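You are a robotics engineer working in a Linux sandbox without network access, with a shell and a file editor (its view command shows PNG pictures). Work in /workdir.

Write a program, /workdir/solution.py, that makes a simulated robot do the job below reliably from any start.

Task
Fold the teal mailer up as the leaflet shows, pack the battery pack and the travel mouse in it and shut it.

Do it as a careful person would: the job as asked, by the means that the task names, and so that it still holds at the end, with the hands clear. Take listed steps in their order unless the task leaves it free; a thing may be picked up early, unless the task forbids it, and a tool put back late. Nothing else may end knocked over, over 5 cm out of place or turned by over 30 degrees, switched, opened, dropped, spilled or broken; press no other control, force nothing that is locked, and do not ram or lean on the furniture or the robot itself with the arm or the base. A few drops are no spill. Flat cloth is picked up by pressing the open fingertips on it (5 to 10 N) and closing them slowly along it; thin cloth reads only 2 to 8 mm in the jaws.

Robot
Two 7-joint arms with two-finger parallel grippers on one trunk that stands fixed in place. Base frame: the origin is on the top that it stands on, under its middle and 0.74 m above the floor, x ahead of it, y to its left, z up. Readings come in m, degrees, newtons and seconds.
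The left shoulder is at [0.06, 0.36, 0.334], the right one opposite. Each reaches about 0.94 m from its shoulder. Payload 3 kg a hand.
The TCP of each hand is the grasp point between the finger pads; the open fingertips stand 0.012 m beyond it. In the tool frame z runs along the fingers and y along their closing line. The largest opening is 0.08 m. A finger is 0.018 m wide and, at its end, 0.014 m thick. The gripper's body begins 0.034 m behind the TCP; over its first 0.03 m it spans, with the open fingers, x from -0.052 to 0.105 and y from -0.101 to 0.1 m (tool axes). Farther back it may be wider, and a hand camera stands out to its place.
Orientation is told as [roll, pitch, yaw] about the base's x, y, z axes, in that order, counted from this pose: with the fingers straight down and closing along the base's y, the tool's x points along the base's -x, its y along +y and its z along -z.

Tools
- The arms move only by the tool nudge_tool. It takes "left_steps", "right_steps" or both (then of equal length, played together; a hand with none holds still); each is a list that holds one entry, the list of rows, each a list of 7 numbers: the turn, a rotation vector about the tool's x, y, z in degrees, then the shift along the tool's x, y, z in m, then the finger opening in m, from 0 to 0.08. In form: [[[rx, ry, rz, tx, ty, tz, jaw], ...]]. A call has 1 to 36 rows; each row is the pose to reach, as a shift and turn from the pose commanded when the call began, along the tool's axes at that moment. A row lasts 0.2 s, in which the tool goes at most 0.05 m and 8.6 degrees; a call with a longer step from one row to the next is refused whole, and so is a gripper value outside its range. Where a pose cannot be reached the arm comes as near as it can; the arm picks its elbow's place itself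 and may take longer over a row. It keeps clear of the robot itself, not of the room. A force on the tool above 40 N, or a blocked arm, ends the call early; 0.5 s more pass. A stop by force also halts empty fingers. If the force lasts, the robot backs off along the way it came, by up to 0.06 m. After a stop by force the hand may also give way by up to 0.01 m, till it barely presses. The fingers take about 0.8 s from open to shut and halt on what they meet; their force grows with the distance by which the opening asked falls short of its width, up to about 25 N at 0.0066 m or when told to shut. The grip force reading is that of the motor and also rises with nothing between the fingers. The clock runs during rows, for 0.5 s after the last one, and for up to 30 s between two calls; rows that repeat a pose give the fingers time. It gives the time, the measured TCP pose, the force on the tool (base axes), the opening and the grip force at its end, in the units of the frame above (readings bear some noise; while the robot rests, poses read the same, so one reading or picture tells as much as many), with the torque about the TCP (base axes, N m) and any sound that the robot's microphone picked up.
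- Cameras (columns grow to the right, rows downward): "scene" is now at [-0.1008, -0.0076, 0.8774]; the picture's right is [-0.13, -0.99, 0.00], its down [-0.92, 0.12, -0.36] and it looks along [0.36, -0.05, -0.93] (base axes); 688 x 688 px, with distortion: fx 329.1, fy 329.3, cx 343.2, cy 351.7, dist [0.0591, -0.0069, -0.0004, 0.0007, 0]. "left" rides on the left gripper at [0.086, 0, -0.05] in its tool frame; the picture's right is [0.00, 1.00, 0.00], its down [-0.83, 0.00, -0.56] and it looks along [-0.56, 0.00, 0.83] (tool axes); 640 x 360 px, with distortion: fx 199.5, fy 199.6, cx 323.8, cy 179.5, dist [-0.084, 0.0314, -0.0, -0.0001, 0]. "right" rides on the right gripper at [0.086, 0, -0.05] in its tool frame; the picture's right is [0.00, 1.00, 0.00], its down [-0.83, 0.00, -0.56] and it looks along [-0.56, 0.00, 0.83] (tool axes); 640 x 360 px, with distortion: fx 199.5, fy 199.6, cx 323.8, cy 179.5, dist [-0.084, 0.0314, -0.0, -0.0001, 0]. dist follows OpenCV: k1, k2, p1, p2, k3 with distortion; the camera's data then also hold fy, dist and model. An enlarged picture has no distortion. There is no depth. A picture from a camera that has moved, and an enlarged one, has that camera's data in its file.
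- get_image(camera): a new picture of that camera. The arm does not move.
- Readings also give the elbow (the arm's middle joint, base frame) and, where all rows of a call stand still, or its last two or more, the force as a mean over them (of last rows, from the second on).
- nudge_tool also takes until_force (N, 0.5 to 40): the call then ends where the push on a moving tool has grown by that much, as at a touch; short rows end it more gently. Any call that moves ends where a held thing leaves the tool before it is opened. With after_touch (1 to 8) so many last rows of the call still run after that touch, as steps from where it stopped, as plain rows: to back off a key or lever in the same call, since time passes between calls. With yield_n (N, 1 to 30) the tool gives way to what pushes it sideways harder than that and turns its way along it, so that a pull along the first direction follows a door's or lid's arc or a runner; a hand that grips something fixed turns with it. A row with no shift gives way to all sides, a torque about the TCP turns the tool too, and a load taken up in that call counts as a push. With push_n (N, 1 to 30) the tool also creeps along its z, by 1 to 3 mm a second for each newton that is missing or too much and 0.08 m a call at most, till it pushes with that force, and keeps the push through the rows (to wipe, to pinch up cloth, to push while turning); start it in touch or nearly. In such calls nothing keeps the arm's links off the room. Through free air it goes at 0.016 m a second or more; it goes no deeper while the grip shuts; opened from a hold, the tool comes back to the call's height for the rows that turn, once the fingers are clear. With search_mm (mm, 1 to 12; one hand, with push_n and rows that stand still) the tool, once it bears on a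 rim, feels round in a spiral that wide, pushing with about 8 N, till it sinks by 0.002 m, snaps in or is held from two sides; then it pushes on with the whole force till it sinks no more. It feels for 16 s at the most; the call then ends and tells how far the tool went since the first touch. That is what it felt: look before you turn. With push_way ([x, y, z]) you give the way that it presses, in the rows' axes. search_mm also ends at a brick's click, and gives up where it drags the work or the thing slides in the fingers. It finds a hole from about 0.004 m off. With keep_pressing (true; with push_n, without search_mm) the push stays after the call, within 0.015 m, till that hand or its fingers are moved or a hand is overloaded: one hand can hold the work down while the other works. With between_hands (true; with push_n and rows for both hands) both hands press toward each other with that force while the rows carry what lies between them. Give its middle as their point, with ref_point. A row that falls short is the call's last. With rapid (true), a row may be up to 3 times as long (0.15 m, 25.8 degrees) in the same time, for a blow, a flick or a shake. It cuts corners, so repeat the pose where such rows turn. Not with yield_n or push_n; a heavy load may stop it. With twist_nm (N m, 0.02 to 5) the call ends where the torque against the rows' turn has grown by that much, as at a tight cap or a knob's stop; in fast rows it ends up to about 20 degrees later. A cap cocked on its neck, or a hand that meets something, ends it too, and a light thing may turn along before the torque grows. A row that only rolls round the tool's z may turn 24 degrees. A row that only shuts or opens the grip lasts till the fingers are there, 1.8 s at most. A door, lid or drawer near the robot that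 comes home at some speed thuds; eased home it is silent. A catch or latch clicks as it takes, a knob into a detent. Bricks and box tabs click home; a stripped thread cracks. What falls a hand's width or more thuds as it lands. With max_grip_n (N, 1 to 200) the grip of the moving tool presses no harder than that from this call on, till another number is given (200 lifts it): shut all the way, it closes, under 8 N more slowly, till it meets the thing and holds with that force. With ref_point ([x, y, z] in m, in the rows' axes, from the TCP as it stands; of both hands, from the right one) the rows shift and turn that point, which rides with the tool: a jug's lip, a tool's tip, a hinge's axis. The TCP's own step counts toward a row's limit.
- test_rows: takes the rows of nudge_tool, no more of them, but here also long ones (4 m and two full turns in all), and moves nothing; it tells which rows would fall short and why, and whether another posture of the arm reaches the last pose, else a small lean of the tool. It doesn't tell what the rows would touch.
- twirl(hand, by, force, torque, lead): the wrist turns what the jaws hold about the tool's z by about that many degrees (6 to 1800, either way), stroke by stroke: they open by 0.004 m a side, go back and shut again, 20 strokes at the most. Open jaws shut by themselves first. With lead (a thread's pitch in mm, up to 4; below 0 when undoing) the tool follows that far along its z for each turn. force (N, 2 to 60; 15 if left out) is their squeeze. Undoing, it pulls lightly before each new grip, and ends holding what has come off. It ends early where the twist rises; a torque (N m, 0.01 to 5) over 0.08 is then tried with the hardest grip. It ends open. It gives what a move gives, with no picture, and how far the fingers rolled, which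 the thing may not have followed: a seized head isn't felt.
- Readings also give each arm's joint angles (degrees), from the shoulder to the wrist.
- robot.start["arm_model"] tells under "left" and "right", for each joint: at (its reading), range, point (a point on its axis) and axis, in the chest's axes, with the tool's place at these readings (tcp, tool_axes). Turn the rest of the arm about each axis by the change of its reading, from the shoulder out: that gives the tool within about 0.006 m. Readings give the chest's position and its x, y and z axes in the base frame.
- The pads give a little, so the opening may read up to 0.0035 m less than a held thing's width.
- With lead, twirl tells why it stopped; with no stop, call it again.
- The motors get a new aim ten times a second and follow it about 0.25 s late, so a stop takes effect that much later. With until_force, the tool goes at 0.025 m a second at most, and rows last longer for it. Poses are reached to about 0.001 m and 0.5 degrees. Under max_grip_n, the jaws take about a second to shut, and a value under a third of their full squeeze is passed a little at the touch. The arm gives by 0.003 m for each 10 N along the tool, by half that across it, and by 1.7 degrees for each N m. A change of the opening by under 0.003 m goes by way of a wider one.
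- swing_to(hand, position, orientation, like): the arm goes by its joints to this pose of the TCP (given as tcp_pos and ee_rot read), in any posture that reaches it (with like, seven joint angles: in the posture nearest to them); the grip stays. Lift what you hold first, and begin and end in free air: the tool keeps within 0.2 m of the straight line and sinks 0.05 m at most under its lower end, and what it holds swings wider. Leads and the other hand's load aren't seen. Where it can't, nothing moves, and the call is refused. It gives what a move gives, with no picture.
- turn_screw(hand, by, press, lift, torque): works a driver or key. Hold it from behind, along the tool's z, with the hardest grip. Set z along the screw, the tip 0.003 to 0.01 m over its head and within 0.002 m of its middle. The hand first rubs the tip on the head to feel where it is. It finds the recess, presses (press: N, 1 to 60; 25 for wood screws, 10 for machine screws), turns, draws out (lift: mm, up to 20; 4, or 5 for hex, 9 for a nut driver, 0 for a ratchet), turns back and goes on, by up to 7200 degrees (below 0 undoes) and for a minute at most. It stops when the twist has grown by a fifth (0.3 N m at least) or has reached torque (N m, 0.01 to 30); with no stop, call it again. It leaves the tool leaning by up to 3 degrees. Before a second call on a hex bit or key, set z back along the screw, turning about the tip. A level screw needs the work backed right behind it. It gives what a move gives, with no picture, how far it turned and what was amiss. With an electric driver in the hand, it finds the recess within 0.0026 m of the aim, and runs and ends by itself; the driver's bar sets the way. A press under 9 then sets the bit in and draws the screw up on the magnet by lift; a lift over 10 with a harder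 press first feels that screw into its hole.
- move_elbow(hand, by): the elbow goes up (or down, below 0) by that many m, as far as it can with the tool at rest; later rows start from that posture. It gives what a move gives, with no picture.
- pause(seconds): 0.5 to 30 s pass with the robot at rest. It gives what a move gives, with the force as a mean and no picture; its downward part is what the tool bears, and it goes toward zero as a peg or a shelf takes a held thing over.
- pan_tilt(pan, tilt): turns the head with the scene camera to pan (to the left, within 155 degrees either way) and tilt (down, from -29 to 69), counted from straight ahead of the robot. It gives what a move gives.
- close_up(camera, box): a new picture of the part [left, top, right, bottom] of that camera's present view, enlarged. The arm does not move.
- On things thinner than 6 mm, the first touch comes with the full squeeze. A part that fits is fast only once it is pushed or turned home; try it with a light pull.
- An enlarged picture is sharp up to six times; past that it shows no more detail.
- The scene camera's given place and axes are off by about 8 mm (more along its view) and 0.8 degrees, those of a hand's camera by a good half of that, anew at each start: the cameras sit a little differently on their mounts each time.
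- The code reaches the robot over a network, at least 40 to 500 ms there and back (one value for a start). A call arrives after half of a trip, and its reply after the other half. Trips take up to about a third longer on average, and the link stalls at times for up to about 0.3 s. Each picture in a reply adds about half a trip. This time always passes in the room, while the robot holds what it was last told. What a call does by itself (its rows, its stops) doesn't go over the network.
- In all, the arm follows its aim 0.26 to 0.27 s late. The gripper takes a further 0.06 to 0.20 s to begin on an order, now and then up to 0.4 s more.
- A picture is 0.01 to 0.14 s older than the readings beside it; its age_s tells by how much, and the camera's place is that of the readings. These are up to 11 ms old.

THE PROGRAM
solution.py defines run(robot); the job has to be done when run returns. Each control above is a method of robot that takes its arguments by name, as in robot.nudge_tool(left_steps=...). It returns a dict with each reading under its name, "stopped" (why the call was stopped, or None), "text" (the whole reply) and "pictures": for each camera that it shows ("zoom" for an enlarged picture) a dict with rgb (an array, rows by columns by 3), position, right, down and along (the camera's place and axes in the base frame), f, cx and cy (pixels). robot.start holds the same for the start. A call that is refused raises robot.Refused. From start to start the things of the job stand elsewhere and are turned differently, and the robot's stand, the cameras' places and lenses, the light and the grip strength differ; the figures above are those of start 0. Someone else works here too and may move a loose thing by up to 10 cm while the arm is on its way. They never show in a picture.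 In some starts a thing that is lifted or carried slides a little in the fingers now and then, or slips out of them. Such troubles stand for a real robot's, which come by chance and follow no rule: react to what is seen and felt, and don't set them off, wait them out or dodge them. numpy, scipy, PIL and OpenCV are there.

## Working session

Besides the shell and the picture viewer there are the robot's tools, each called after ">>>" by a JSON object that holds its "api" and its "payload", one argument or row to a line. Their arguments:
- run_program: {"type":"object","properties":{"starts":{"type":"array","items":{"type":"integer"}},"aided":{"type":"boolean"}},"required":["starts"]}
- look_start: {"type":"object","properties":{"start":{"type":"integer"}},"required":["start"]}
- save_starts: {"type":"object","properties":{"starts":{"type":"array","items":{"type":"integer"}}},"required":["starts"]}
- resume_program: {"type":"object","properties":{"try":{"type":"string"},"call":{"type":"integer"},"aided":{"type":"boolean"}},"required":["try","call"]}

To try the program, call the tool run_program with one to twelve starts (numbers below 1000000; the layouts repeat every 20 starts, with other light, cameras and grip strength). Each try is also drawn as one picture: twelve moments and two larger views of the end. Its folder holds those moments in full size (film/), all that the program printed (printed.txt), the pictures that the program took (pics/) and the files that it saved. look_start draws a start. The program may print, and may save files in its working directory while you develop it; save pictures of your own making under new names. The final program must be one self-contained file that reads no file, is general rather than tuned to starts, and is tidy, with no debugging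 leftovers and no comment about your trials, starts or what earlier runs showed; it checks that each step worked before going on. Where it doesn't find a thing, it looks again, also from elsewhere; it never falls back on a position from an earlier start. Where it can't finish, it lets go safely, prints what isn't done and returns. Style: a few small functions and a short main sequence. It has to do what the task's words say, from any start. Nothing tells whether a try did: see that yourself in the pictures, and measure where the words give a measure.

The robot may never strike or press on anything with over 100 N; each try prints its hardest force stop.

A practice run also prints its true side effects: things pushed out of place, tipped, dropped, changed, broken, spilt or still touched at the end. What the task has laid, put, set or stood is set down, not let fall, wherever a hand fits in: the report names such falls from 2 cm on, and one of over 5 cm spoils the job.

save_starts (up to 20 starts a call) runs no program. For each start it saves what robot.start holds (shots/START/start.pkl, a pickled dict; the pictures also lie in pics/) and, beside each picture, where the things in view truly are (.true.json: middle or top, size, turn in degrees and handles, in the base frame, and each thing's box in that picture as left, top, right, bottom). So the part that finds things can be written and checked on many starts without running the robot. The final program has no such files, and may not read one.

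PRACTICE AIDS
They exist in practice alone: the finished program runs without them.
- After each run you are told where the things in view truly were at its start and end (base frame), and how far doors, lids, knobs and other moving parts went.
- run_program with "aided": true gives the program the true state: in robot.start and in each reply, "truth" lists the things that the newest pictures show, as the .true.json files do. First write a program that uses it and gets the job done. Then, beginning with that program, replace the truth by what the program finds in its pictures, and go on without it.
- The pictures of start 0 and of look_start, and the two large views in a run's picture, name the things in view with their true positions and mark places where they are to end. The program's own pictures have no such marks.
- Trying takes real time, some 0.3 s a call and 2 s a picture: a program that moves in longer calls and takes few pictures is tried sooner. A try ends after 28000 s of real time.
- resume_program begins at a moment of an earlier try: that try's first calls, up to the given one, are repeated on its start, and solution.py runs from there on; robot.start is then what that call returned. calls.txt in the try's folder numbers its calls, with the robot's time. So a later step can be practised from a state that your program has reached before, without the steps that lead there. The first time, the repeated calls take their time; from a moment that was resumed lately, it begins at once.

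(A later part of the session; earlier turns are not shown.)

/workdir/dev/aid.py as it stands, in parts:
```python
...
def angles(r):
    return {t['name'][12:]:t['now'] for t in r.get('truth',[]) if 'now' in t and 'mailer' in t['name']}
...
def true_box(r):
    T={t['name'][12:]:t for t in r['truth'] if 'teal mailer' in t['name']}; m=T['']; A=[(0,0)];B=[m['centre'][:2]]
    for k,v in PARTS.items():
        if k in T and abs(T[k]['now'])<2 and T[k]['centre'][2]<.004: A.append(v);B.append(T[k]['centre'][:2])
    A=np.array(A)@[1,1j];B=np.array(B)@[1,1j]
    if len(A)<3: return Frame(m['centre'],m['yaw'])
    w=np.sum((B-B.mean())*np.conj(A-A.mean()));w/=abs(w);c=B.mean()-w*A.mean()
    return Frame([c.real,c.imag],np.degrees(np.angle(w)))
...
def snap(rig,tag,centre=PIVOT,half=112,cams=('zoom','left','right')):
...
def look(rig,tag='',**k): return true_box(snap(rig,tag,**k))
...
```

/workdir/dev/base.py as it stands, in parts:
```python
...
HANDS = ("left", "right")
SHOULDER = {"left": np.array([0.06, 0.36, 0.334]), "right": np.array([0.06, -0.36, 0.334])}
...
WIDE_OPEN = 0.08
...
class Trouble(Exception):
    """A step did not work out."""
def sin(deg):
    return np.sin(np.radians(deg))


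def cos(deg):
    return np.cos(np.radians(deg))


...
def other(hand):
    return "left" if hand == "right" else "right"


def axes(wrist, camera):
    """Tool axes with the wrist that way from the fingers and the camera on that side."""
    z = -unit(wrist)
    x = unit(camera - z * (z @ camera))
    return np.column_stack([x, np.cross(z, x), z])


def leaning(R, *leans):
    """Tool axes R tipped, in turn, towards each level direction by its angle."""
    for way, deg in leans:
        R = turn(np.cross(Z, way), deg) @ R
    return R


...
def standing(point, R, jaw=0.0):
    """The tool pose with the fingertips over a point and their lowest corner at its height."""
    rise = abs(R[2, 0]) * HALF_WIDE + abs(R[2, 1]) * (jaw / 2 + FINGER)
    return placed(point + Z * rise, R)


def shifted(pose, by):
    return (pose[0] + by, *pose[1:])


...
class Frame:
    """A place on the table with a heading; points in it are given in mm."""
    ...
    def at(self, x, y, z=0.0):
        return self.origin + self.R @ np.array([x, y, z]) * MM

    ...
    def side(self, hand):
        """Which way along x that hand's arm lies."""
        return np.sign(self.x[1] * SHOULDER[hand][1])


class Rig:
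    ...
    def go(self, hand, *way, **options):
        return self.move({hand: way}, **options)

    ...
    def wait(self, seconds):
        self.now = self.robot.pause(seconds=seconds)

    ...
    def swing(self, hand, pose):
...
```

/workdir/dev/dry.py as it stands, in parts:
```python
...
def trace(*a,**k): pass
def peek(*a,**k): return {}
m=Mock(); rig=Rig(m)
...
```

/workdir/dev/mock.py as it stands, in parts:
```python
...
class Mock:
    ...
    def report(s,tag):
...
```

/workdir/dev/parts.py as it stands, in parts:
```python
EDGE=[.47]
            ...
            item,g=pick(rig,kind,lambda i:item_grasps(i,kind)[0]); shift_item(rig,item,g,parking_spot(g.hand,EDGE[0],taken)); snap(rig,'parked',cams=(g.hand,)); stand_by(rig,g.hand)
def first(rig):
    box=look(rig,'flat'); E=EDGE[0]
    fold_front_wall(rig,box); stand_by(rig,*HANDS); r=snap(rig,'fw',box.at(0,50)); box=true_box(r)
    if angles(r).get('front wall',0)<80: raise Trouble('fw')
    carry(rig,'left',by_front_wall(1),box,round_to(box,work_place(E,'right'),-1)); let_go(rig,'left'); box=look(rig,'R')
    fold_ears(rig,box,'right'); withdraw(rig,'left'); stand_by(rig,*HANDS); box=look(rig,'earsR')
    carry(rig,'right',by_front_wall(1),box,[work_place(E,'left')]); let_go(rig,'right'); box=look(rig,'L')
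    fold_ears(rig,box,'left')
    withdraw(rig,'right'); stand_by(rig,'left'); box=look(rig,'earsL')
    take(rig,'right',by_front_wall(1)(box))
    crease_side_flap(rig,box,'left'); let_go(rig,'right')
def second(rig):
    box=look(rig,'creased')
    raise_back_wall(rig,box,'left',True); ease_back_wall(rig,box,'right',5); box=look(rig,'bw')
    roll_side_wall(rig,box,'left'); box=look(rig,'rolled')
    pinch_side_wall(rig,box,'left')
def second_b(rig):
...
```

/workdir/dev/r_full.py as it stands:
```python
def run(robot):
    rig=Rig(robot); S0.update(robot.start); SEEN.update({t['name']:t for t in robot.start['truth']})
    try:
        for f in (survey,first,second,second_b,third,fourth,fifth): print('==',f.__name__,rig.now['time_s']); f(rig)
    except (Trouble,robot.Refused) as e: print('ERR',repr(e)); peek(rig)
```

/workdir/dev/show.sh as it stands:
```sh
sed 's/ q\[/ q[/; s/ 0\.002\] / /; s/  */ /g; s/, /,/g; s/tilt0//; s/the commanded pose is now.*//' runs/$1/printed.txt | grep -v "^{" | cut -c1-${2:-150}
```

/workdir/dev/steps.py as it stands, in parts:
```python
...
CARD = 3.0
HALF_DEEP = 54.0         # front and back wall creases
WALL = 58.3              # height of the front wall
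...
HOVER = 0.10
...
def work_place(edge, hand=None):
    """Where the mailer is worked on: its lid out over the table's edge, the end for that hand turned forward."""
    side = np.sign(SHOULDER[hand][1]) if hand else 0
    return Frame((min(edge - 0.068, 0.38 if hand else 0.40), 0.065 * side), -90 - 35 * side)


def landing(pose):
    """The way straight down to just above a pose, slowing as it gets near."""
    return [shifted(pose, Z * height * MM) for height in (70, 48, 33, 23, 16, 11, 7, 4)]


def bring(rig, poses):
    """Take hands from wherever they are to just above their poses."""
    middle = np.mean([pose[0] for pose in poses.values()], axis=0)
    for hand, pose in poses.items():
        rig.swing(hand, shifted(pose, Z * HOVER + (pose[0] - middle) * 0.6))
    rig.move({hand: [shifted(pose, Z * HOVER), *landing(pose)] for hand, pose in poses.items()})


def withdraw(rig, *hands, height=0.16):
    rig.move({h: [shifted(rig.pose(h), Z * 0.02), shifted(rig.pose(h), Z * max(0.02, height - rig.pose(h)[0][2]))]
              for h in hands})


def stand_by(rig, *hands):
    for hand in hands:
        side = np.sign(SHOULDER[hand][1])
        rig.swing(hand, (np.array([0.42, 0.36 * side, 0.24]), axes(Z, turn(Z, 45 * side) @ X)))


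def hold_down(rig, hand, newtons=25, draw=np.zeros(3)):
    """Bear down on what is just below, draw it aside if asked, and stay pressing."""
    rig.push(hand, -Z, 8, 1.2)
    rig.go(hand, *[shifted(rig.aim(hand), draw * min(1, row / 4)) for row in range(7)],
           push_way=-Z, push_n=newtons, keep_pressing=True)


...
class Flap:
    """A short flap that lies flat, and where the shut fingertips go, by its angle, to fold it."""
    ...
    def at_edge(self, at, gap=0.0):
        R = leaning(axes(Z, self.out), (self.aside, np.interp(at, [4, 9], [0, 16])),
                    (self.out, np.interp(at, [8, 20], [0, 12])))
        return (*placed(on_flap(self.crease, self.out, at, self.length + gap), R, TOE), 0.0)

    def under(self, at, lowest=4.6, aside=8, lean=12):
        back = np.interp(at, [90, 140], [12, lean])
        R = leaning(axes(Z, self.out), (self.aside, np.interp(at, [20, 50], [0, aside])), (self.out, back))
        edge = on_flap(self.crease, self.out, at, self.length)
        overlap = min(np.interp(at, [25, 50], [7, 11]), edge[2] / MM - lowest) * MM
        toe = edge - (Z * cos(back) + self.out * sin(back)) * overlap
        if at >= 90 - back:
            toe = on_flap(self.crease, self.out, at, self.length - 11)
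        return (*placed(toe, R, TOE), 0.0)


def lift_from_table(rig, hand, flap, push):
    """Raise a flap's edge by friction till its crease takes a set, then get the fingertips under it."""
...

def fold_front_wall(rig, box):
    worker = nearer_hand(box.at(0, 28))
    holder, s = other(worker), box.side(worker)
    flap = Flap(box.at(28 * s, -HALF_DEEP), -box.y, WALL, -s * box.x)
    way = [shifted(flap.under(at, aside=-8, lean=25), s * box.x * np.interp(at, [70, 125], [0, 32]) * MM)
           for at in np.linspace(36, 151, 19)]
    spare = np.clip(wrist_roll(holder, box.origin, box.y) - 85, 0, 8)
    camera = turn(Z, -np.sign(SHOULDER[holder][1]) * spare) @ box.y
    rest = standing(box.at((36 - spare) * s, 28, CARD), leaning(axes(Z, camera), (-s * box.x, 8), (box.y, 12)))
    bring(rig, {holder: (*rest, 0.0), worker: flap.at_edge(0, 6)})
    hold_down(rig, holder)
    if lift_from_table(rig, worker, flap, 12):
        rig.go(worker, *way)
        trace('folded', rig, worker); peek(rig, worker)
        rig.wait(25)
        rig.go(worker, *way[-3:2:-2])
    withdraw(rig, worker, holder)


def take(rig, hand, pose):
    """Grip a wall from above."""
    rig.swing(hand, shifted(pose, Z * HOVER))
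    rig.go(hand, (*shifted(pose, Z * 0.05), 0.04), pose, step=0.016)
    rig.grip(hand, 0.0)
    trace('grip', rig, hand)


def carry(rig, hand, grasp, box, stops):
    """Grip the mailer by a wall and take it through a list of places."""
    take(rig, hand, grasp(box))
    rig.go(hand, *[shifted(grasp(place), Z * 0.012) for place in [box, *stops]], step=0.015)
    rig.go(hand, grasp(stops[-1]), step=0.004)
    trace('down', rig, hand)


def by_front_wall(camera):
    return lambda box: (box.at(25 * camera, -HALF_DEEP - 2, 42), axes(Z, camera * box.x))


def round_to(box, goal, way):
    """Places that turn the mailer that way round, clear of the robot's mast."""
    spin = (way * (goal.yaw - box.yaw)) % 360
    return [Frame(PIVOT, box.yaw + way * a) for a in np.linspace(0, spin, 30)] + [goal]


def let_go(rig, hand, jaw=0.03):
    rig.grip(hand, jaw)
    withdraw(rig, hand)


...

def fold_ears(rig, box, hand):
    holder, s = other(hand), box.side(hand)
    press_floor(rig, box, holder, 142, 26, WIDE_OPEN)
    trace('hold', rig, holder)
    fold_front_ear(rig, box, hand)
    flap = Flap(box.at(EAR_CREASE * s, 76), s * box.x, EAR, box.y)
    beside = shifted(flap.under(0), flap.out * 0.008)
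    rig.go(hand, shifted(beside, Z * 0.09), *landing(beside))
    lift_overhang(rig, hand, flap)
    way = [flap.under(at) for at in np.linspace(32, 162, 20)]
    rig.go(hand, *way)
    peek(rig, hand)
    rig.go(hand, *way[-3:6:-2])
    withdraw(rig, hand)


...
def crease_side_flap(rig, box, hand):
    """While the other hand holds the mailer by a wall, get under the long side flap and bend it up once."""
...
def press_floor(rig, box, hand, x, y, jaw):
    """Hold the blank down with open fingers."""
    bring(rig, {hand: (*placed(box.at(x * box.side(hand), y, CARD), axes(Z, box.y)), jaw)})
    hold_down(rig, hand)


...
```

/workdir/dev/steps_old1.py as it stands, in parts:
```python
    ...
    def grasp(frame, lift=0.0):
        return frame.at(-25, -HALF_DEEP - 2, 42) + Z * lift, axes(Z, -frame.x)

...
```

```bash
cd /workdir; cat dev/mock.py dev/kin.py dev/dry.py dev/d1.py
```

```text
"""Kinematic dry run: follows the rows with IK, no physics."""
import sys,pickle,numpy as np
sys.path.insert(0,'/workdir/dev')
from kin import *
D=np.diag([-1.,1,-1])
class Mock:
    class Refused(Exception): pass
    def __init__(s):
        s.q={'left':np.array([1.7,-9.6,17.4,137.3,3.6,51.9,16.6]),'right':np.array([.4,-7.6,.9,130.5,.1,57.1,1.3])}
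        s.T={h:fk(h,s.q[h])[:2] for h in s.q}; s.jaw={h:.08 for h in s.q}; s.t=0; s.log=[]; s.n=0; s.start=dict(s.reply(),arm_model=AM,**{'chest position':CH}); s.frames=[]
    def reply(s):
        r={'stopped':None,'text':'','time_s':s.t,'pictures':{}}
        for h in s.q:
            p,R=s.T[h]; r[h+'_tcp_pos']=p.round(4).tolist(); r[h+'_ee_rot']=Rot.from_matrix(R@D).as_euler('xyz',degrees=True).tolist()
            r[h+'_contact_force']=np.random.randn(3)*0 if not getattr(s,'paused',0)%2==0 else -s.T[h][1][:,0]*-5; r[h+'_finger_gap']=s.jaw[h]; r[h+'_joint angles']=s.q[h].tolist(); r[h+'_grip_force']=0
        return r
    def to(s,h,p,R,q0=None):
        q0=s.q[h] if q0 is None else q0; home=np.array(q0,float)
        q,e=ik(h,p,R,q0,it=80,pull=.03,home=home); s.q[h]=q; s.T[h]=(p,R); s.log.append((h,q,e,fk(h,q)[2][3]))
    def nudge_tool(s,left_steps=None,right_steps=None,**k):
        T0=dict(s.T); n=len((left_steps or right_steps)[0]); s.n+=1
        for i in range(n):
            for h,st in(('left',left_steps),('right',right_steps)):
                if st:
                    r=st[0][i];p,R=T0[h]; s.to(h,p+R@r[3:6],R@rv(np.radians(r[:3]))); s.jaw[h]=r[6]
            s.frames.append((dict(s.T),dict(s.jaw),dict(s.q)))
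        s.t+=n*.2+.7; return s.reply()
    def swing_to(s,hand,position,orientation,like):
        s.to(hand,np.array(position),Rot.from_euler('xyz',orientation,degrees=True).as_matrix()@D,like); s.t+=3; s.n+=1
        s.frames.append((dict(s.T),dict(s.jaw),dict(s.q))); return s.reply()
    def pause(s,seconds): s.paused=getattr(s,'paused',0)+(seconds<2); s.t+=seconds; s.n+=1; return s.reply()
    def report(s,tag):
        out=f'{tag:10s} t{s.t:4.0f} n{s.n}'
        for h in s.q:
            L=[l for l in s.log if l[0]==h]
            if not L: continue
            Q=np.array([l[1] for l in L]); E=np.array([l[3] for l in L])
            out+=f" | {h[0]} err{max(l[2] for l in L)*1e3:.0f} q4<{Q[:,3].max():.0f} q5 {Q[:,4].min():.0f}..{Q[:,4].max():.0f} q6 {Q[:,5].min():.0f}..{Q[:,5].max():.0f} q7 {Q[:,6].min():.0f}..{Q[:,6].max():.0f} ey{np.abs(E[:,1]).max():.2f}"
        out+=f' gap{min([hand_gap(f) for f in s.frames[::2]]+[1])*1e3:.0f}'
        print(out); s.log=[]; s.frames=[]
# hand as a point cloud (tool axes, mm above the tips)
def box_pts(x0,x1,y0,y1,z0,z1,n=12):
    g=[np.linspace(a,b,max(2,int((b-a)/n)+1)) for a,b in((x0,x1),(y0,y1),(z0,z1))]
    P=np.stack(np.meshgrid(*g),-1).reshape(-1,3); return P[(np.isin(P[:,0],(x0,x1)))|(np.isin(P[:,1],(y0,y1)))|(np.isin(P[:,2],(z0,z1)))]
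def cyl(r,z0,z1): return np.array([[r*np.cos(a),r*np.sin(a),z] for a in np.arange(0,6.28,.3) for z in np.arange(z0,z1+1,15)])
BODY=np.vstack([box_pts(-23,23,-100,100,46,120),box_pts(-52,-30,-17,17,54,95),box_pts(73,105,-13,13,56,90),np.linspace([28,0,103],[80,0,78],6),cyl(44,115,250)])
def cloud(T,jaw):
    j=jaw*500; P=np.vstack([BODY]+[box_pts(-9,9,*sorted((s*j,s*(j+14.5))),0,16,7) for s in(1,-1)]+[box_pts(-9,9,*sorted((s*(j+8),s*(j+27))),30,46,7) for s in(1,-1)])
    return T[0]+(P*[1,1,-1]+[0,0,12.3])@T[1].T*1e-3
from scipy.spatial import cKDTree
def hand_gap(f):
    T,j,q=f
    if np.linalg.norm(T['left'][0]-T['right'][0])>.4: return 1
    return cKDTree(cloud(T['left'],j['left'])).query(cloud(T['right'],j['right']))[0].min()
import numpy as np,pickle
from scipy.spatial.transform import Rotation as Rot
AM=pickle.load(open('/workdir/shots/5/start.pkl','rb'))['arm_model']
CH=np.array([0,0,.334])
def rv(v):
    a=np.linalg.norm(v)
    if a<1e-12: return np.eye(3)
    k=v/a;K=np.array([[0,-k[2],k[1]],[k[2],0,-k[0]],[-k[1],k[0],0]]);return np.eye(3)+np.sin(a)*K+(1-np.cos(a))*K@K
def fk(h,q):
    m=AM[h];R=np.eye(3);t=np.zeros(3);P=[];A=[]
    for i in range(7):
        p=np.array(m['point'][i]);a=np.array(m['axis'][i]);a=a/np.linalg.norm(a)
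        P.append(R@p+t+CH);A.append(R@a)
        Ri=rv(a*np.radians(q[i]-m['at'][i]));t=R@(p-Ri@p)+t;R=R@Ri
    return R@m['tcp']+t+CH,R@np.array(m['tool_axes']).T,np.array(P),np.array(A)
def ik(h,p,R,q0,it=60,pull=0.,home=None):
    rg=np.array(AM[h]['range']);lo,hi=rg[:,0]+1,rg[:,1]-1;q=np.array(q0,float)
    for k in range(it):
        x,Q,P,A=fk(h,q);e=np.r_[p-x,.3*Rot.from_matrix(R@Q.T).as_rotvec()]
        if np.linalg.norm(e)<2e-4 and (not pull or k>8): break
        J=np.vstack([np.cross(A,x-P).T,.3*A.T]);n=np.linalg.norm(e);e=e*min(1,.08/n)
        w=np.ones(7)
        for _ in range(3):
            Jw=J*w;G=Jw.T@np.linalg.inv(Jw@Jw.T+1e-5*np.eye(6));d=w*(G@e)
            if pull: z=np.radians(home-q)*pull*w;d+=z-w*(G@(J@z))
            qn=q+np.degrees(d);bad=((qn<lo)|(qn>hi))&(w>0)
            if not bad.any():break
            w[bad]=0
        q=np.clip(qn,lo,hi)
    x,Q,P,A=fk(h,q)
    return q,np.linalg.norm(p-x)+.3*np.linalg.norm(Rot.from_matrix(R@Q.T).as_rotvec())
def margin(h,q):
    rg=np.array(AM[h]['range']);return np.minimum(q-rg[:,0],rg[:,1]-q)
def sols(h,p,R,n=30,seed=0):
    g=np.random.default_rng(seed);out=[]
    for i in range(n):
        q0=np.array([0,10,0,140,0,30,-45.])+g.normal(size=7)*[50,25,50,15,70,25,80]
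        rg=np.array(AM[h]['range']);q,e=ik(h,p,R,np.clip(q0,rg[:,0]+5,rg[:,1]-5))
        if e<1e-3: out.append(q)
    return out
import sys; sys.path.insert(0,'/workdir/dev')
from mock import Mock
src=open('/workdir/dev/base.py').read()+open('/workdir/dev/steps.py').read()
exec(src)
def trace(*a,**k): pass
def peek(*a,**k): return {}
m=Mock(); rig=Rig(m)
exec(open(sys.argv[1]).read())
exec(open('/workdir/dev/parts.py').read())
for x in (.47,.42):
    box=work_place(x); stand_by(rig,*HANDS); m.log=[]
    take(rig,'left',by_far_wall('left')(box)); m.report('take'); crease_tuck(rig,box,'right'); m.report('tuck'); fold_wing(rig,box,'right'); m.report('wing')
    leave_far_wall(rig,box,'left'); m.report('leave'); take(rig,'right',by_far_wall('right')(box)); fold_wing(rig,box,'left'); m.report('wing'); leave_far_wall(rig,box,'right'); m.report('leave')
    shut_lid(rig,box,'right'); m.report('shut')
for b in ((.331,-.098,126),(.306,-.037,110),(.266,-.035,61)):
    stand_by(rig,*HANDS); m.log=[]; fold_front_wall(rig,Frame(b,b[2])); m.report('fw')
import time; t=time.time(); print(rig.posture('left',np.array([.37,.1,.1]),axes(Z,-X)), time.time()-t)
for b in ((.213,-.109,78),(.29,-.15,68),(.257,-.142,111),(.3,.21,75)):
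    stand_by(rig,*HANDS); m.log=[]; fold_front_wall(rig,Frame(b,b[2])); m.report('fw')
for E in (.47,.42):
    R_,L_,M_=work_place(E,'right'),work_place(E,'left'),work_place(E)
    stand_by(rig,*HANDS); m.log=[]; m.frames=[]; fold_ears(rig,R_,'right'); m.report('earsR'); stand_by(rig,*HANDS); m.log=[]; m.frames=[]
    fold_ears(rig,L_,'left'); m.report('earsL'); take(rig,'right',by_front_wall(1)(L_)); m.frames=[]; crease_side_flap(rig,L_,'left'); m.report('crease')
    raise_back_wall(rig,L_,'left',True); m.report('bw'); roll_side_wall(rig,L_,'left'); m.report('roll'); rise(rig,'right',L_.side('right')*L_.x*.025-L_.y*.02); m.report('leave')
    stand_by(rig,'right'); take(rig,'left',by_side_wall('left')(M_)); m.frames=[]; crease_side_flap(rig,M_,'right'); m.report('crease2'); hold_wall_top(rig,M_,'left'); roll_side_wall(rig,M_,'right'); m.report('roll2'); rise(rig,'left',Y*.025); rise(rig,'right',-Y*.01); m.report('leave')
```

View /workdir/start0/pics/000_scene.png

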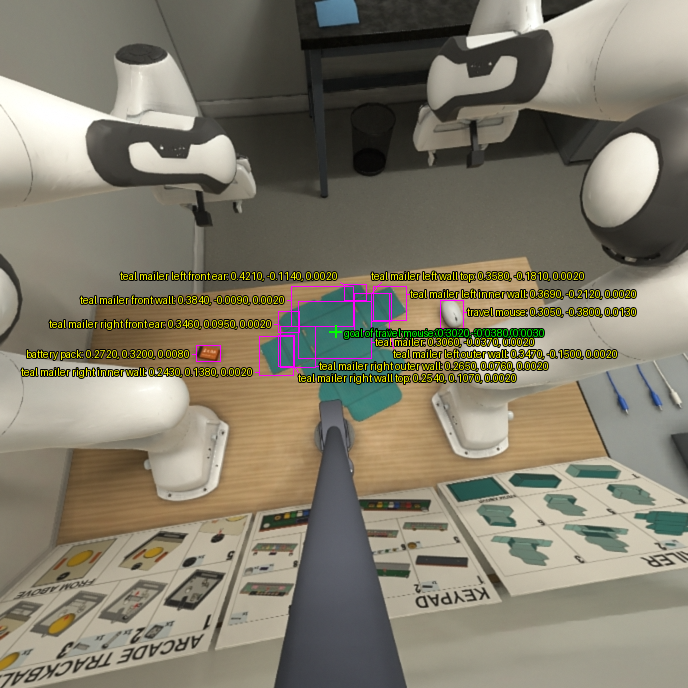

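```bash
cd /workdir && sh dev/show.sh 062_start0; sh dev/show.sh 062_start9 | tail -20; ls runs/062_start0; cat dev/top.py
```

```text
== survey 0.0
 p01 start @[0.306,-0.037,110.0 
 p02 calib @[0.306,-0.037,110.0 
 p03 calib @[0.306,-0.037,110.0 
 p04 calib @[0.306,-0.037,110.0 
 p05 calib @[0.306,-0.037,110.0 
 p06 calib @[0.306,-0.037,110.0 
== first 35.2
 p07 flat @[0.306,-0.037,110.0 
TXT 50.3 None left hand out of reach,approached as far as the arm can: row 2 (row 2: the arm would meet the other arm; short by 0.013 m and 0.0 degree
push t=77 r p[0.4083,-0.0305,0.0135] d[ 0.1 -0. 0.2] F[0.6,-0.3,0.7] g0.0 q[ -11 43 46 133 -66 32 -111]
TXT 79.7 None right hand out of reach,approached as far as the arm can: row 8 (row 8: the arm would meet the robot's body; short by 0.0 m and 1.0 degr
lifted t=80 r p[0.383,-0.039,0.017] d[-0.1 0.1 0.2] F[-0.7,0.8,0.7] g0.0 q[ -26 57 62 135 -83 50 -102]
folded t=89 r p[0.3519,-0.086,0.0329] d[-0.1 -0. -0.1] F[-0.9,-0.9,-0.1] g0.0 q[ -40 65 67 136 -57 61 -124]
 p08 r @[0.268,-0.048,108.0 
 p09 fw @[0.268,-0.048,108.0 
ERR Trouble('fw')
 p10 s @[0.268,-0.048,108.0 
 p02 calib @[0.257,-0.142,111.0 
 p03 calib @[0.257,-0.142,111.0 
 p04 calib @[0.257,-0.142,111.0 
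 p05 calib @[0.257,-0.142,111.0 
 p06 calib @[0.257,-0.142,111.0 
 p07 low @[0.257,-0.142,111.0 
item t=40 l p[0.4156,0.0065,0.0194] d[-0.4 -0.5 0.6] F[0.8,0.4,0.4] g0.0533 q[ 43 29 2 134 -2 17 16]
shifted t=47 l p[0.3911,0.371,0.0195] d[-1.7 -0.6 0.2] F[-0.1,0.1,0.7] g0.0533 q[ 0 17 2 164 14 -2 4]
 p08 parked @[0.257,-0.142,111.0 
== first 54.9
 p09 flat @[0.257,-0.142,111.0 
push t=78 r p[0.3786,-0.1268,0.0151] d[ 1.6 0.3 -0.1] F[10.4,1.8,-0.3] g0.0002 q[ 56 23 -11 152 40 6 -195]
TXT 81.1 None right hand out of reach,approached as far as the arm can: row 14 (row 14: the arm would meet the robot's body; short by 0.0 m and 1.0 de
lifted t=81 r p[0.376,-0.125,0.0193] d[ 1.9 0.5 -0.1] F[12.6,3.7,-0.4] g0.0002 q[ 96 33 -44 149 43 18 -187]
TXT 82.3 None right hand out of reach,approached as far as the arm can: row 3 (row 3: the arm would meet the other arm; short by 0.008 m and 0.0 degre
folded t=89 r p[0.304,-0.1914,0.0329] d[ 0.4 -0.6 -0.1] F[0.0,-0.1,-0.5] g0.0002 q[ 78 19 -41 155 42 42 -203]
 p10 r @[0.254,-0.145,111.0 
 p11 fw @[0.254,-0.143,111.0 
ERR Trouble('fw')
 p12 s @[0.254,-0.143,111.0 
calls.txt
film
film.png
p01.pkl
p01.png
p02.pkl
p02.png
p03.pkl
p03.png
p04.pkl
p04.png
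p05.pkl
p05.png
p06.pkl
p06.png
p07.pkl
p07.png
p08.pkl
p08.png
p09.pkl
p09.png
p10.pkl
p10.png
pics
printed.txt
solution.py
import pickle,sys,numpy as np,cv2
sys.path.insert(0,'/workdir/dev')
from rect import proj
from PIL import Image,ImageDraw
def top(p,s=.004,x=(-.25,.75),y=(-.85,.85),z=0):
    xs=np.arange(x[1],x[0],-s); ys=np.arange(y[1],y[0],-s); Y,X=np.meshgrid(ys,xs)
    uv=proj(p,np.stack([X,Y,0*X+z],-1)).astype(np.float32)
    I=Image.fromarray(cv2.remap(p['rgb'],uv[...,0],uv[...,1],cv2.INTER_LINEAR)); D=ImageDraw.Draw(I)
    for g in np.arange(-.2,.71,.1):
        D.line([(0,(x[1]-g)/s),(6,(x[1]-g)/s)],fill='red'); D.line([(I.width/2-3,(x[1]-g)/s),(I.width/2+3,(x[1]-g)/s)],fill='red'); D.text((8,(x[1]-g)/s-5),'%.1f'%g,fill='yellow')
    for g in np.arange(-.8,.81,.2): D.line([((y[1]-g)/s,0),((y[1]-g)/s,6)],fill='red'); D.text(((y[1]-g)/s-8,7),'%.1f'%g,fill='yellow')
    return I
if __name__=='__main__':
    L=[top(pickle.load(open(f'/workdir/shots/{n}/start.pkl','rb'))['pictures']['scene']) for n in sys.argv[1:]]
    w,h=L[0].size; W=Image.new('RGB',(3*w,h*((len(L)+2)//3)))
    for i,I in enumerate(L): ImageDraw.Draw(I).text((w-30,h-14),sys.argv[1+i],fill='red'); W.paste(I,(i%3*w,i//3*h))
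    W.save('/workdir/pics/m.png')
```

```bash
cd /workdir && python - <<'E'
import re
s=open('dev/steps.py').read()
a=s.index('def fold_front_wall'); b=s.index('def take(')
s=s[:a]+'''def raise_front_wall(rig, box):
    """Bend the front wall up where the blank lies, far enough to be gripped."""
    holder = "left" if box.origin[1] > 0.1 else "right"
    worker, s = other(holder), -box.side(holder)
    flap = Flap(box.at(45 * s, -HALF_DEEP), -box.y, WALL, -s * box.x)
    spot = box.at(45 * s, 28, CARD)
    away = (spot - SHOULDER[holder]) * (1, 1, 0)
    reach = np.linalg.norm(away)
    R = leaning(axes(Z, box.y), (away, np.interp(reach, [0.25, 0.315], [18, 0])), (box.y, np.interp(reach, [0.33, 0.38], [0, 10])))
    bring(rig, {holder: (*standing(spot, R), 0.0), worker: flap.at_edge(0, 6)})
    hold_down(rig, holder)
    if lift_from_table(rig, worker, flap, 12):
        way = [flap.under(at, aside=-8, lean=np.interp(at, [50, 100], [12, 25])) for at in np.linspace(36, 112, 13)]
        rig.go(worker, *way)
        trace('folded', rig, worker); peek(rig, worker)
        rig.go(worker, *way[-3:0:-2])
    withdraw(rig, worker, holder)


def crease_front_wall(rig, box, hand):
    """Fold the front wall far over and keep it there, so that it springs back to upright."""
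    flap = Flap(box.at(32 * box.side(hand), -HALF_DEEP), -box.y, WALL, box.x)
    way = [flap.under(at, aside=0, lean=np.interp(at, [80, 140], [0, 15])) for at in np.linspace(45, 151, 19)]
    before = shifted(way[0], flap.out * 0.012)
    rig.swing(hand, shifted(before, Z * HOVER))
    rig.go(hand, *landing(before)[:4], before, *way)
    trace('folded', rig, hand); peek(rig, hand)
    rig.wait(25)
    rig.go(hand, *way[-3:2:-2], shifted(way[4], Z * 0.07))


'''+s[b:]
s=s.replace('''    def under(self, at, lowest=4.6, aside=8, lean=12):
        back = np.interp(at, [90, 140], [12, lean])
        R = leaning(axes(Z, self.out), (self.aside, np.interp(at, [20, 50], [0, aside])), (self.out, back))''','''    def under(self, at, lowest=4.6, aside=8, lean=12):
        R = leaning(axes(Z, self.out), (self.aside, np.interp(at, [20, 50], [0, aside])), (self.out, lean))''')
s=s.replace("toe = edge - (Z * cos(back) + self.out * sin(back)) * overlap\n        if at >= 90 - back:","toe = edge - (Z * cos(lean) + self.out * sin(lean)) * overlap\n        if at >= 90 - lean:")
s=s.replace("rig.go(hand, (*shifted(pose, Z * 0.05), 0.04), pose, step=0.016)","rig.go(hand, (*shifted(pose, Z * 0.05), jaw), pose, step=0.016)")
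s=s.replace('def take(rig, hand, pose):','def take(rig, hand, pose, jaw=0.04):')
s=s.replace('''def carry(rig, hand, grasp, box, stops):
    """Grip the mailer by a wall and take it through a list of places."""
    take(rig, hand, grasp(box))''','''def carry(rig, hand, grasp, box, stops):
    """Take the mailer, gripped by a wall, through a list of places."""''')
s=s.replace('''def fold_ears(rig, box, hand):
    holder, s = other(hand), box.side(hand)
    press_floor(rig, box, holder, 142, 26, WIDE_OPEN)
    trace('hold', rig, holder)
''','''def fold_ears(rig, box, hand):
    s = box.side(hand)
''')
open('dev/steps.py','w').write(s)
p=open('dev/parts.py').read()
a=p.index('def first('); b=p.index('def second(')
p=p[:a]+'''def first(rig):
    box=look(rig,'flat'); E=EDGE[0]
    raise_front_wall(rig,box); stand_by(rig,*HANDS); r=snap(rig,'fw',box.at(0,50)); box=true_box(r)
    if angles(r).get('front wall',0)<45: raise Trouble('fw')
    take(rig,'left',shifted(by_front_wall(1)(box),-box.y*.01),.07)
    carry(rig,'left',by_front_wall(1),box,round_to(box,work_place(E,'right'),-1)); let_go(rig,'left',.07); box=look(rig,'R')
    press_floor(rig,box,'left',146,34,WIDE_OPEN); crease_front_wall(rig,box,'right'); box=look(rig,'fw2')
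    fold_ears(rig,box,'right'); withdraw(rig,'left'); stand_by(rig,*HANDS); box=look(rig,'earsR')
def first_b(rig):
    box=look(rig,'earsR'); E=EDGE[0]; take(rig,'right',by_front_wall(1)(box))
    carry(rig,'right',by_front_wall(1),box,[work_place(E,'left')]); let_go(rig,'right'); box=look(rig,'L')
    press_floor(rig,box,'right',142,26,WIDE_OPEN); fold_ears(rig,box,'left')
    withdraw(rig,'right'); stand_by(rig,'left'); box=look(rig,'earsL')
    take(rig,'right',by_front_wall(1)(box))
    crease_side_flap(rig,box,'left'); let_go(rig,'right')
'''+p[b:]
open('dev/parts.py','w').write(p)
open('dev/r_full.py','w').write(open('dev/r_full.py').read().replace('first,','first,first_b,'))
E
cat > dev/d4.py <<'E'
L={0:(.306,-.037,110),1:(.37,-.121,101),2:(.335,-.029,127),3:(.29,-.15,68),4:(.32,-.143,96),5:(.372,-.025,92),7:(.274,.008,102),9:(.257,-.142,111),10:(.255,-.092,103),11:(.266,-.035,61),12:(.277,-.026,120),13:(.331,-.098,126),15:(.3,.21,75),16:(.213,-.109,78)}
for n,b in L.items():
    box=Frame(b,b[2]); stand_by(rig,*HANDS); m.log=[]; m.frames=[]; raise_front_wall(rig,box); m.report('fw%d'%n)
    stand_by(rig,*HANDS); m.log=[]; m.frames=[]; take(rig,'left',by_front_wall(1)(box)); carry(rig,'left',by_front_wall(1),box,round_to(box,work_place(.47,'right'),-1)); m.report('  carry')
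for E in (.47,.42):
    box=work_place(E,'right'); stand_by(rig,*HANDS); m.log=[]; m.frames=[]; press_floor(rig,box,'left',146,34,WIDE_OPEN); crease_front_wall(rig,box,'right'); m.report('crease'); fold_ears(rig,box,'right'); m.report('ears')
E
python dev/dry.py dev/d4.py
```

```text
fw0        t  41 n15 | l err0 q4<146 q5 -6..39 q6 12..47 q7 -151..-110 ey0.30 | r err0 q4<164 q5 -50..-18 q6 -2..21 q7 56..86 ey0.32 gap21
  carry    t  63 n23 | l err0 q4<146 q5 -36..1 q6 15..31 q7 -154..-19 ey0.28 gap155
fw1        t 104 n38 | l err0 q4<120 q5 -6..25 q6 26..61 q7 -145..-118 ey0.25 | r err0 q4<168 q5 -61..-16 q6 -6..19 q7 49..91 ey0.34 gap21
  carry    t 128 n46 | l err0 q4<139 q5 -34..1 q6 19..38 q7 -155..-28 ey0.24 gap150
fw2        t 168 n61 | l err0 q4<151 q5 -4..46 q6 9..43 q7 -145..-99 ey0.31 | r err0 q4<166 q5 -32..-11 q6 -7..17 q7 30..49 ey0.32 gap21
  carry    t 191 n69 | l err0 q4<147 q5 -39..1 q6 14..33 q7 -152..-5 ey0.28 gap155
fw3        t 231 n84 | l err0 q4<109 q5 -9..17 q6 30..64 q7 -159..-137 ey0.20 | r err0 q4<169 q5 -17..-7 q6 -1..29 q7 78..87 ey0.37 gap12
  carry    t 256 n92 | l err0 q4<136 q5 -26..1 q6 22..39 q7 -160..-52 ey0.23 gap81
fw4        t 296 n107 | l err0 q4<122 q5 -6..25 q6 25..60 q7 -145..-117 ey0.24 | r err25 q4<170 q5 -90..-39 q6 13..43 q7 72..107 ey0.48 gap12
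  carry    t 321 n115 | l err0 q4<138 q5 -32..1 q6 20..37 q7 -156..-28 ey0.24 gap145
fw5        t 361 n130 | l err0 q4<127 q5 -9..23 q6 21..55 q7 -159..-129 ey0.28 | r err0 q4<151 q5 -32..-18 q6 7..26 q7 68..82 ey0.28 gap21
  carry    t 383 n138 | l err0 q4<137 q5 -33..0 q6 20..33 q7 -156..-44 ey0.26 gap155
fw7        t 424 n153 | l err0 q4<151 q5 -9..40 q6 8..43 q7 -161..-116 ey0.31 | r err0 q4<155 q5 -39..-20 q6 5..25 q7 72..91 ey0.29 gap21
  carry    t 447 n161 | l err0 q4<154 q5 -34..1 q6 11..31 q7 -155..-28 ey0.30 gap155
fw9        t 488 n176 | l err0 q4<139 q5 -3..36 q6 15..50 q7 -137..-100 ey0.27 | r err0 q4<170 q5 71..98 q6 70..81 q7 -18..-7 ey0.29 gap8
  carry    t 512 n184 | l err0 q4<141 q5 -35..2 q6 18..33 q7 -155..-7 ey0.25 gap155
fw10       t 553 n199 | l err0 q4<142 q5 -6..37 q6 14..49 q7 -147..-109 ey0.28 | r err69 q4<170 q5 -42..63 q6 3..23 q7 4..86 ey0.37 gap12
  carry    t 577 n207 | l err0 q4<141 q5 -34..2 q6 17..31 q7 -155..-17 ey0.25 gap155
fw11       t 617 n222 | l err0 q4<130 q5 -12..18 q6 19..50 q7 -173..-142 ey0.25 | r err0 q4<150 q5 -19..-18 q6 11..34 q7 109..115 ey0.29 gap21
  carry    t 641 n230 | l err0 q4<141 q5 -25..1 q6 17..31 q7 -161..-63 ey0.26 gap155
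fw12       t 681 n245 | l err0 q4<155 q5 -5..52 q6 7..41 q7 -152..-101 ey0.31 | r err0 q4<167 q5 -56..-16 q6 -6..19 q7 50..86 ey0.33 gap21
  carry    t 705 n253 | l err0 q4<153 q5 -37..1 q6 11..32 q7 -153..-7 ey0.30 gap155
fw13       t 745 n268 | l err0 q4<143 q5 -3..39 q6 11..47 q7 -134..-96 ey0.29 | r err0 q4<169 q5 -96..-58 q6 16..38 q7 56..84 ey0.47 gap14
  carry    t 769 n276 | l err0 q4<144 q5 -39..1 q6 17..32 q7 -152..-1 ey0.25 gap155
fw15       t 809 n291 | l err0 q4<170 q5 72..98 q6 86..97 q7 -25..-19 ey0.21 | r err0 q4<119 q5 -3..26 q6 26..61 q7 -132..-106 ey0.22 gap2
  carry    t 834 n299 | l err0 q4<169 q5 -31..0 q6 3..30 q7 -157..-60 ey0.36 gap155
fw16       t 875 n314 | l err0 q4<131 q5 -8..26 q6 19..53 q7 -156..-124 ey0.25 | r err0 q4<170 q5 -4..6 q6 -2..30 q7 73..86 ey0.38 gap12
  carry    t 899 n322 | l err0 q4<137 q5 -28..2 q6 19..32 q7 -159..-37 ey0.23 gap155
crease     t 951 n332 | l err0 q4<158 q5 0..0 q6 5..21 q7 -98..-98 ey0.30 | r err0 q4<171 q5 -29..116 q6 -6..29 q7 -98..25 ey0.43 gap23
ears       t 987 n343 | r err0 q4<164 q5 -42..-0 q6 6..49 q7 -137..-7 ey0.39 gap15
crease     t1039 n353 | l err0 q4<162 q5 0..0 q6 3..21 q7 -95..-95 ey0.31 | r err0 q4<170 q5 -111..-63 q6 30..50 q7 50..84 ey0.56 gap23
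ears       t1075 n364 | r err0 q4<169 q5 -45..3 q6 3..47 q7 -133..-5 ey0.40 gap15
```

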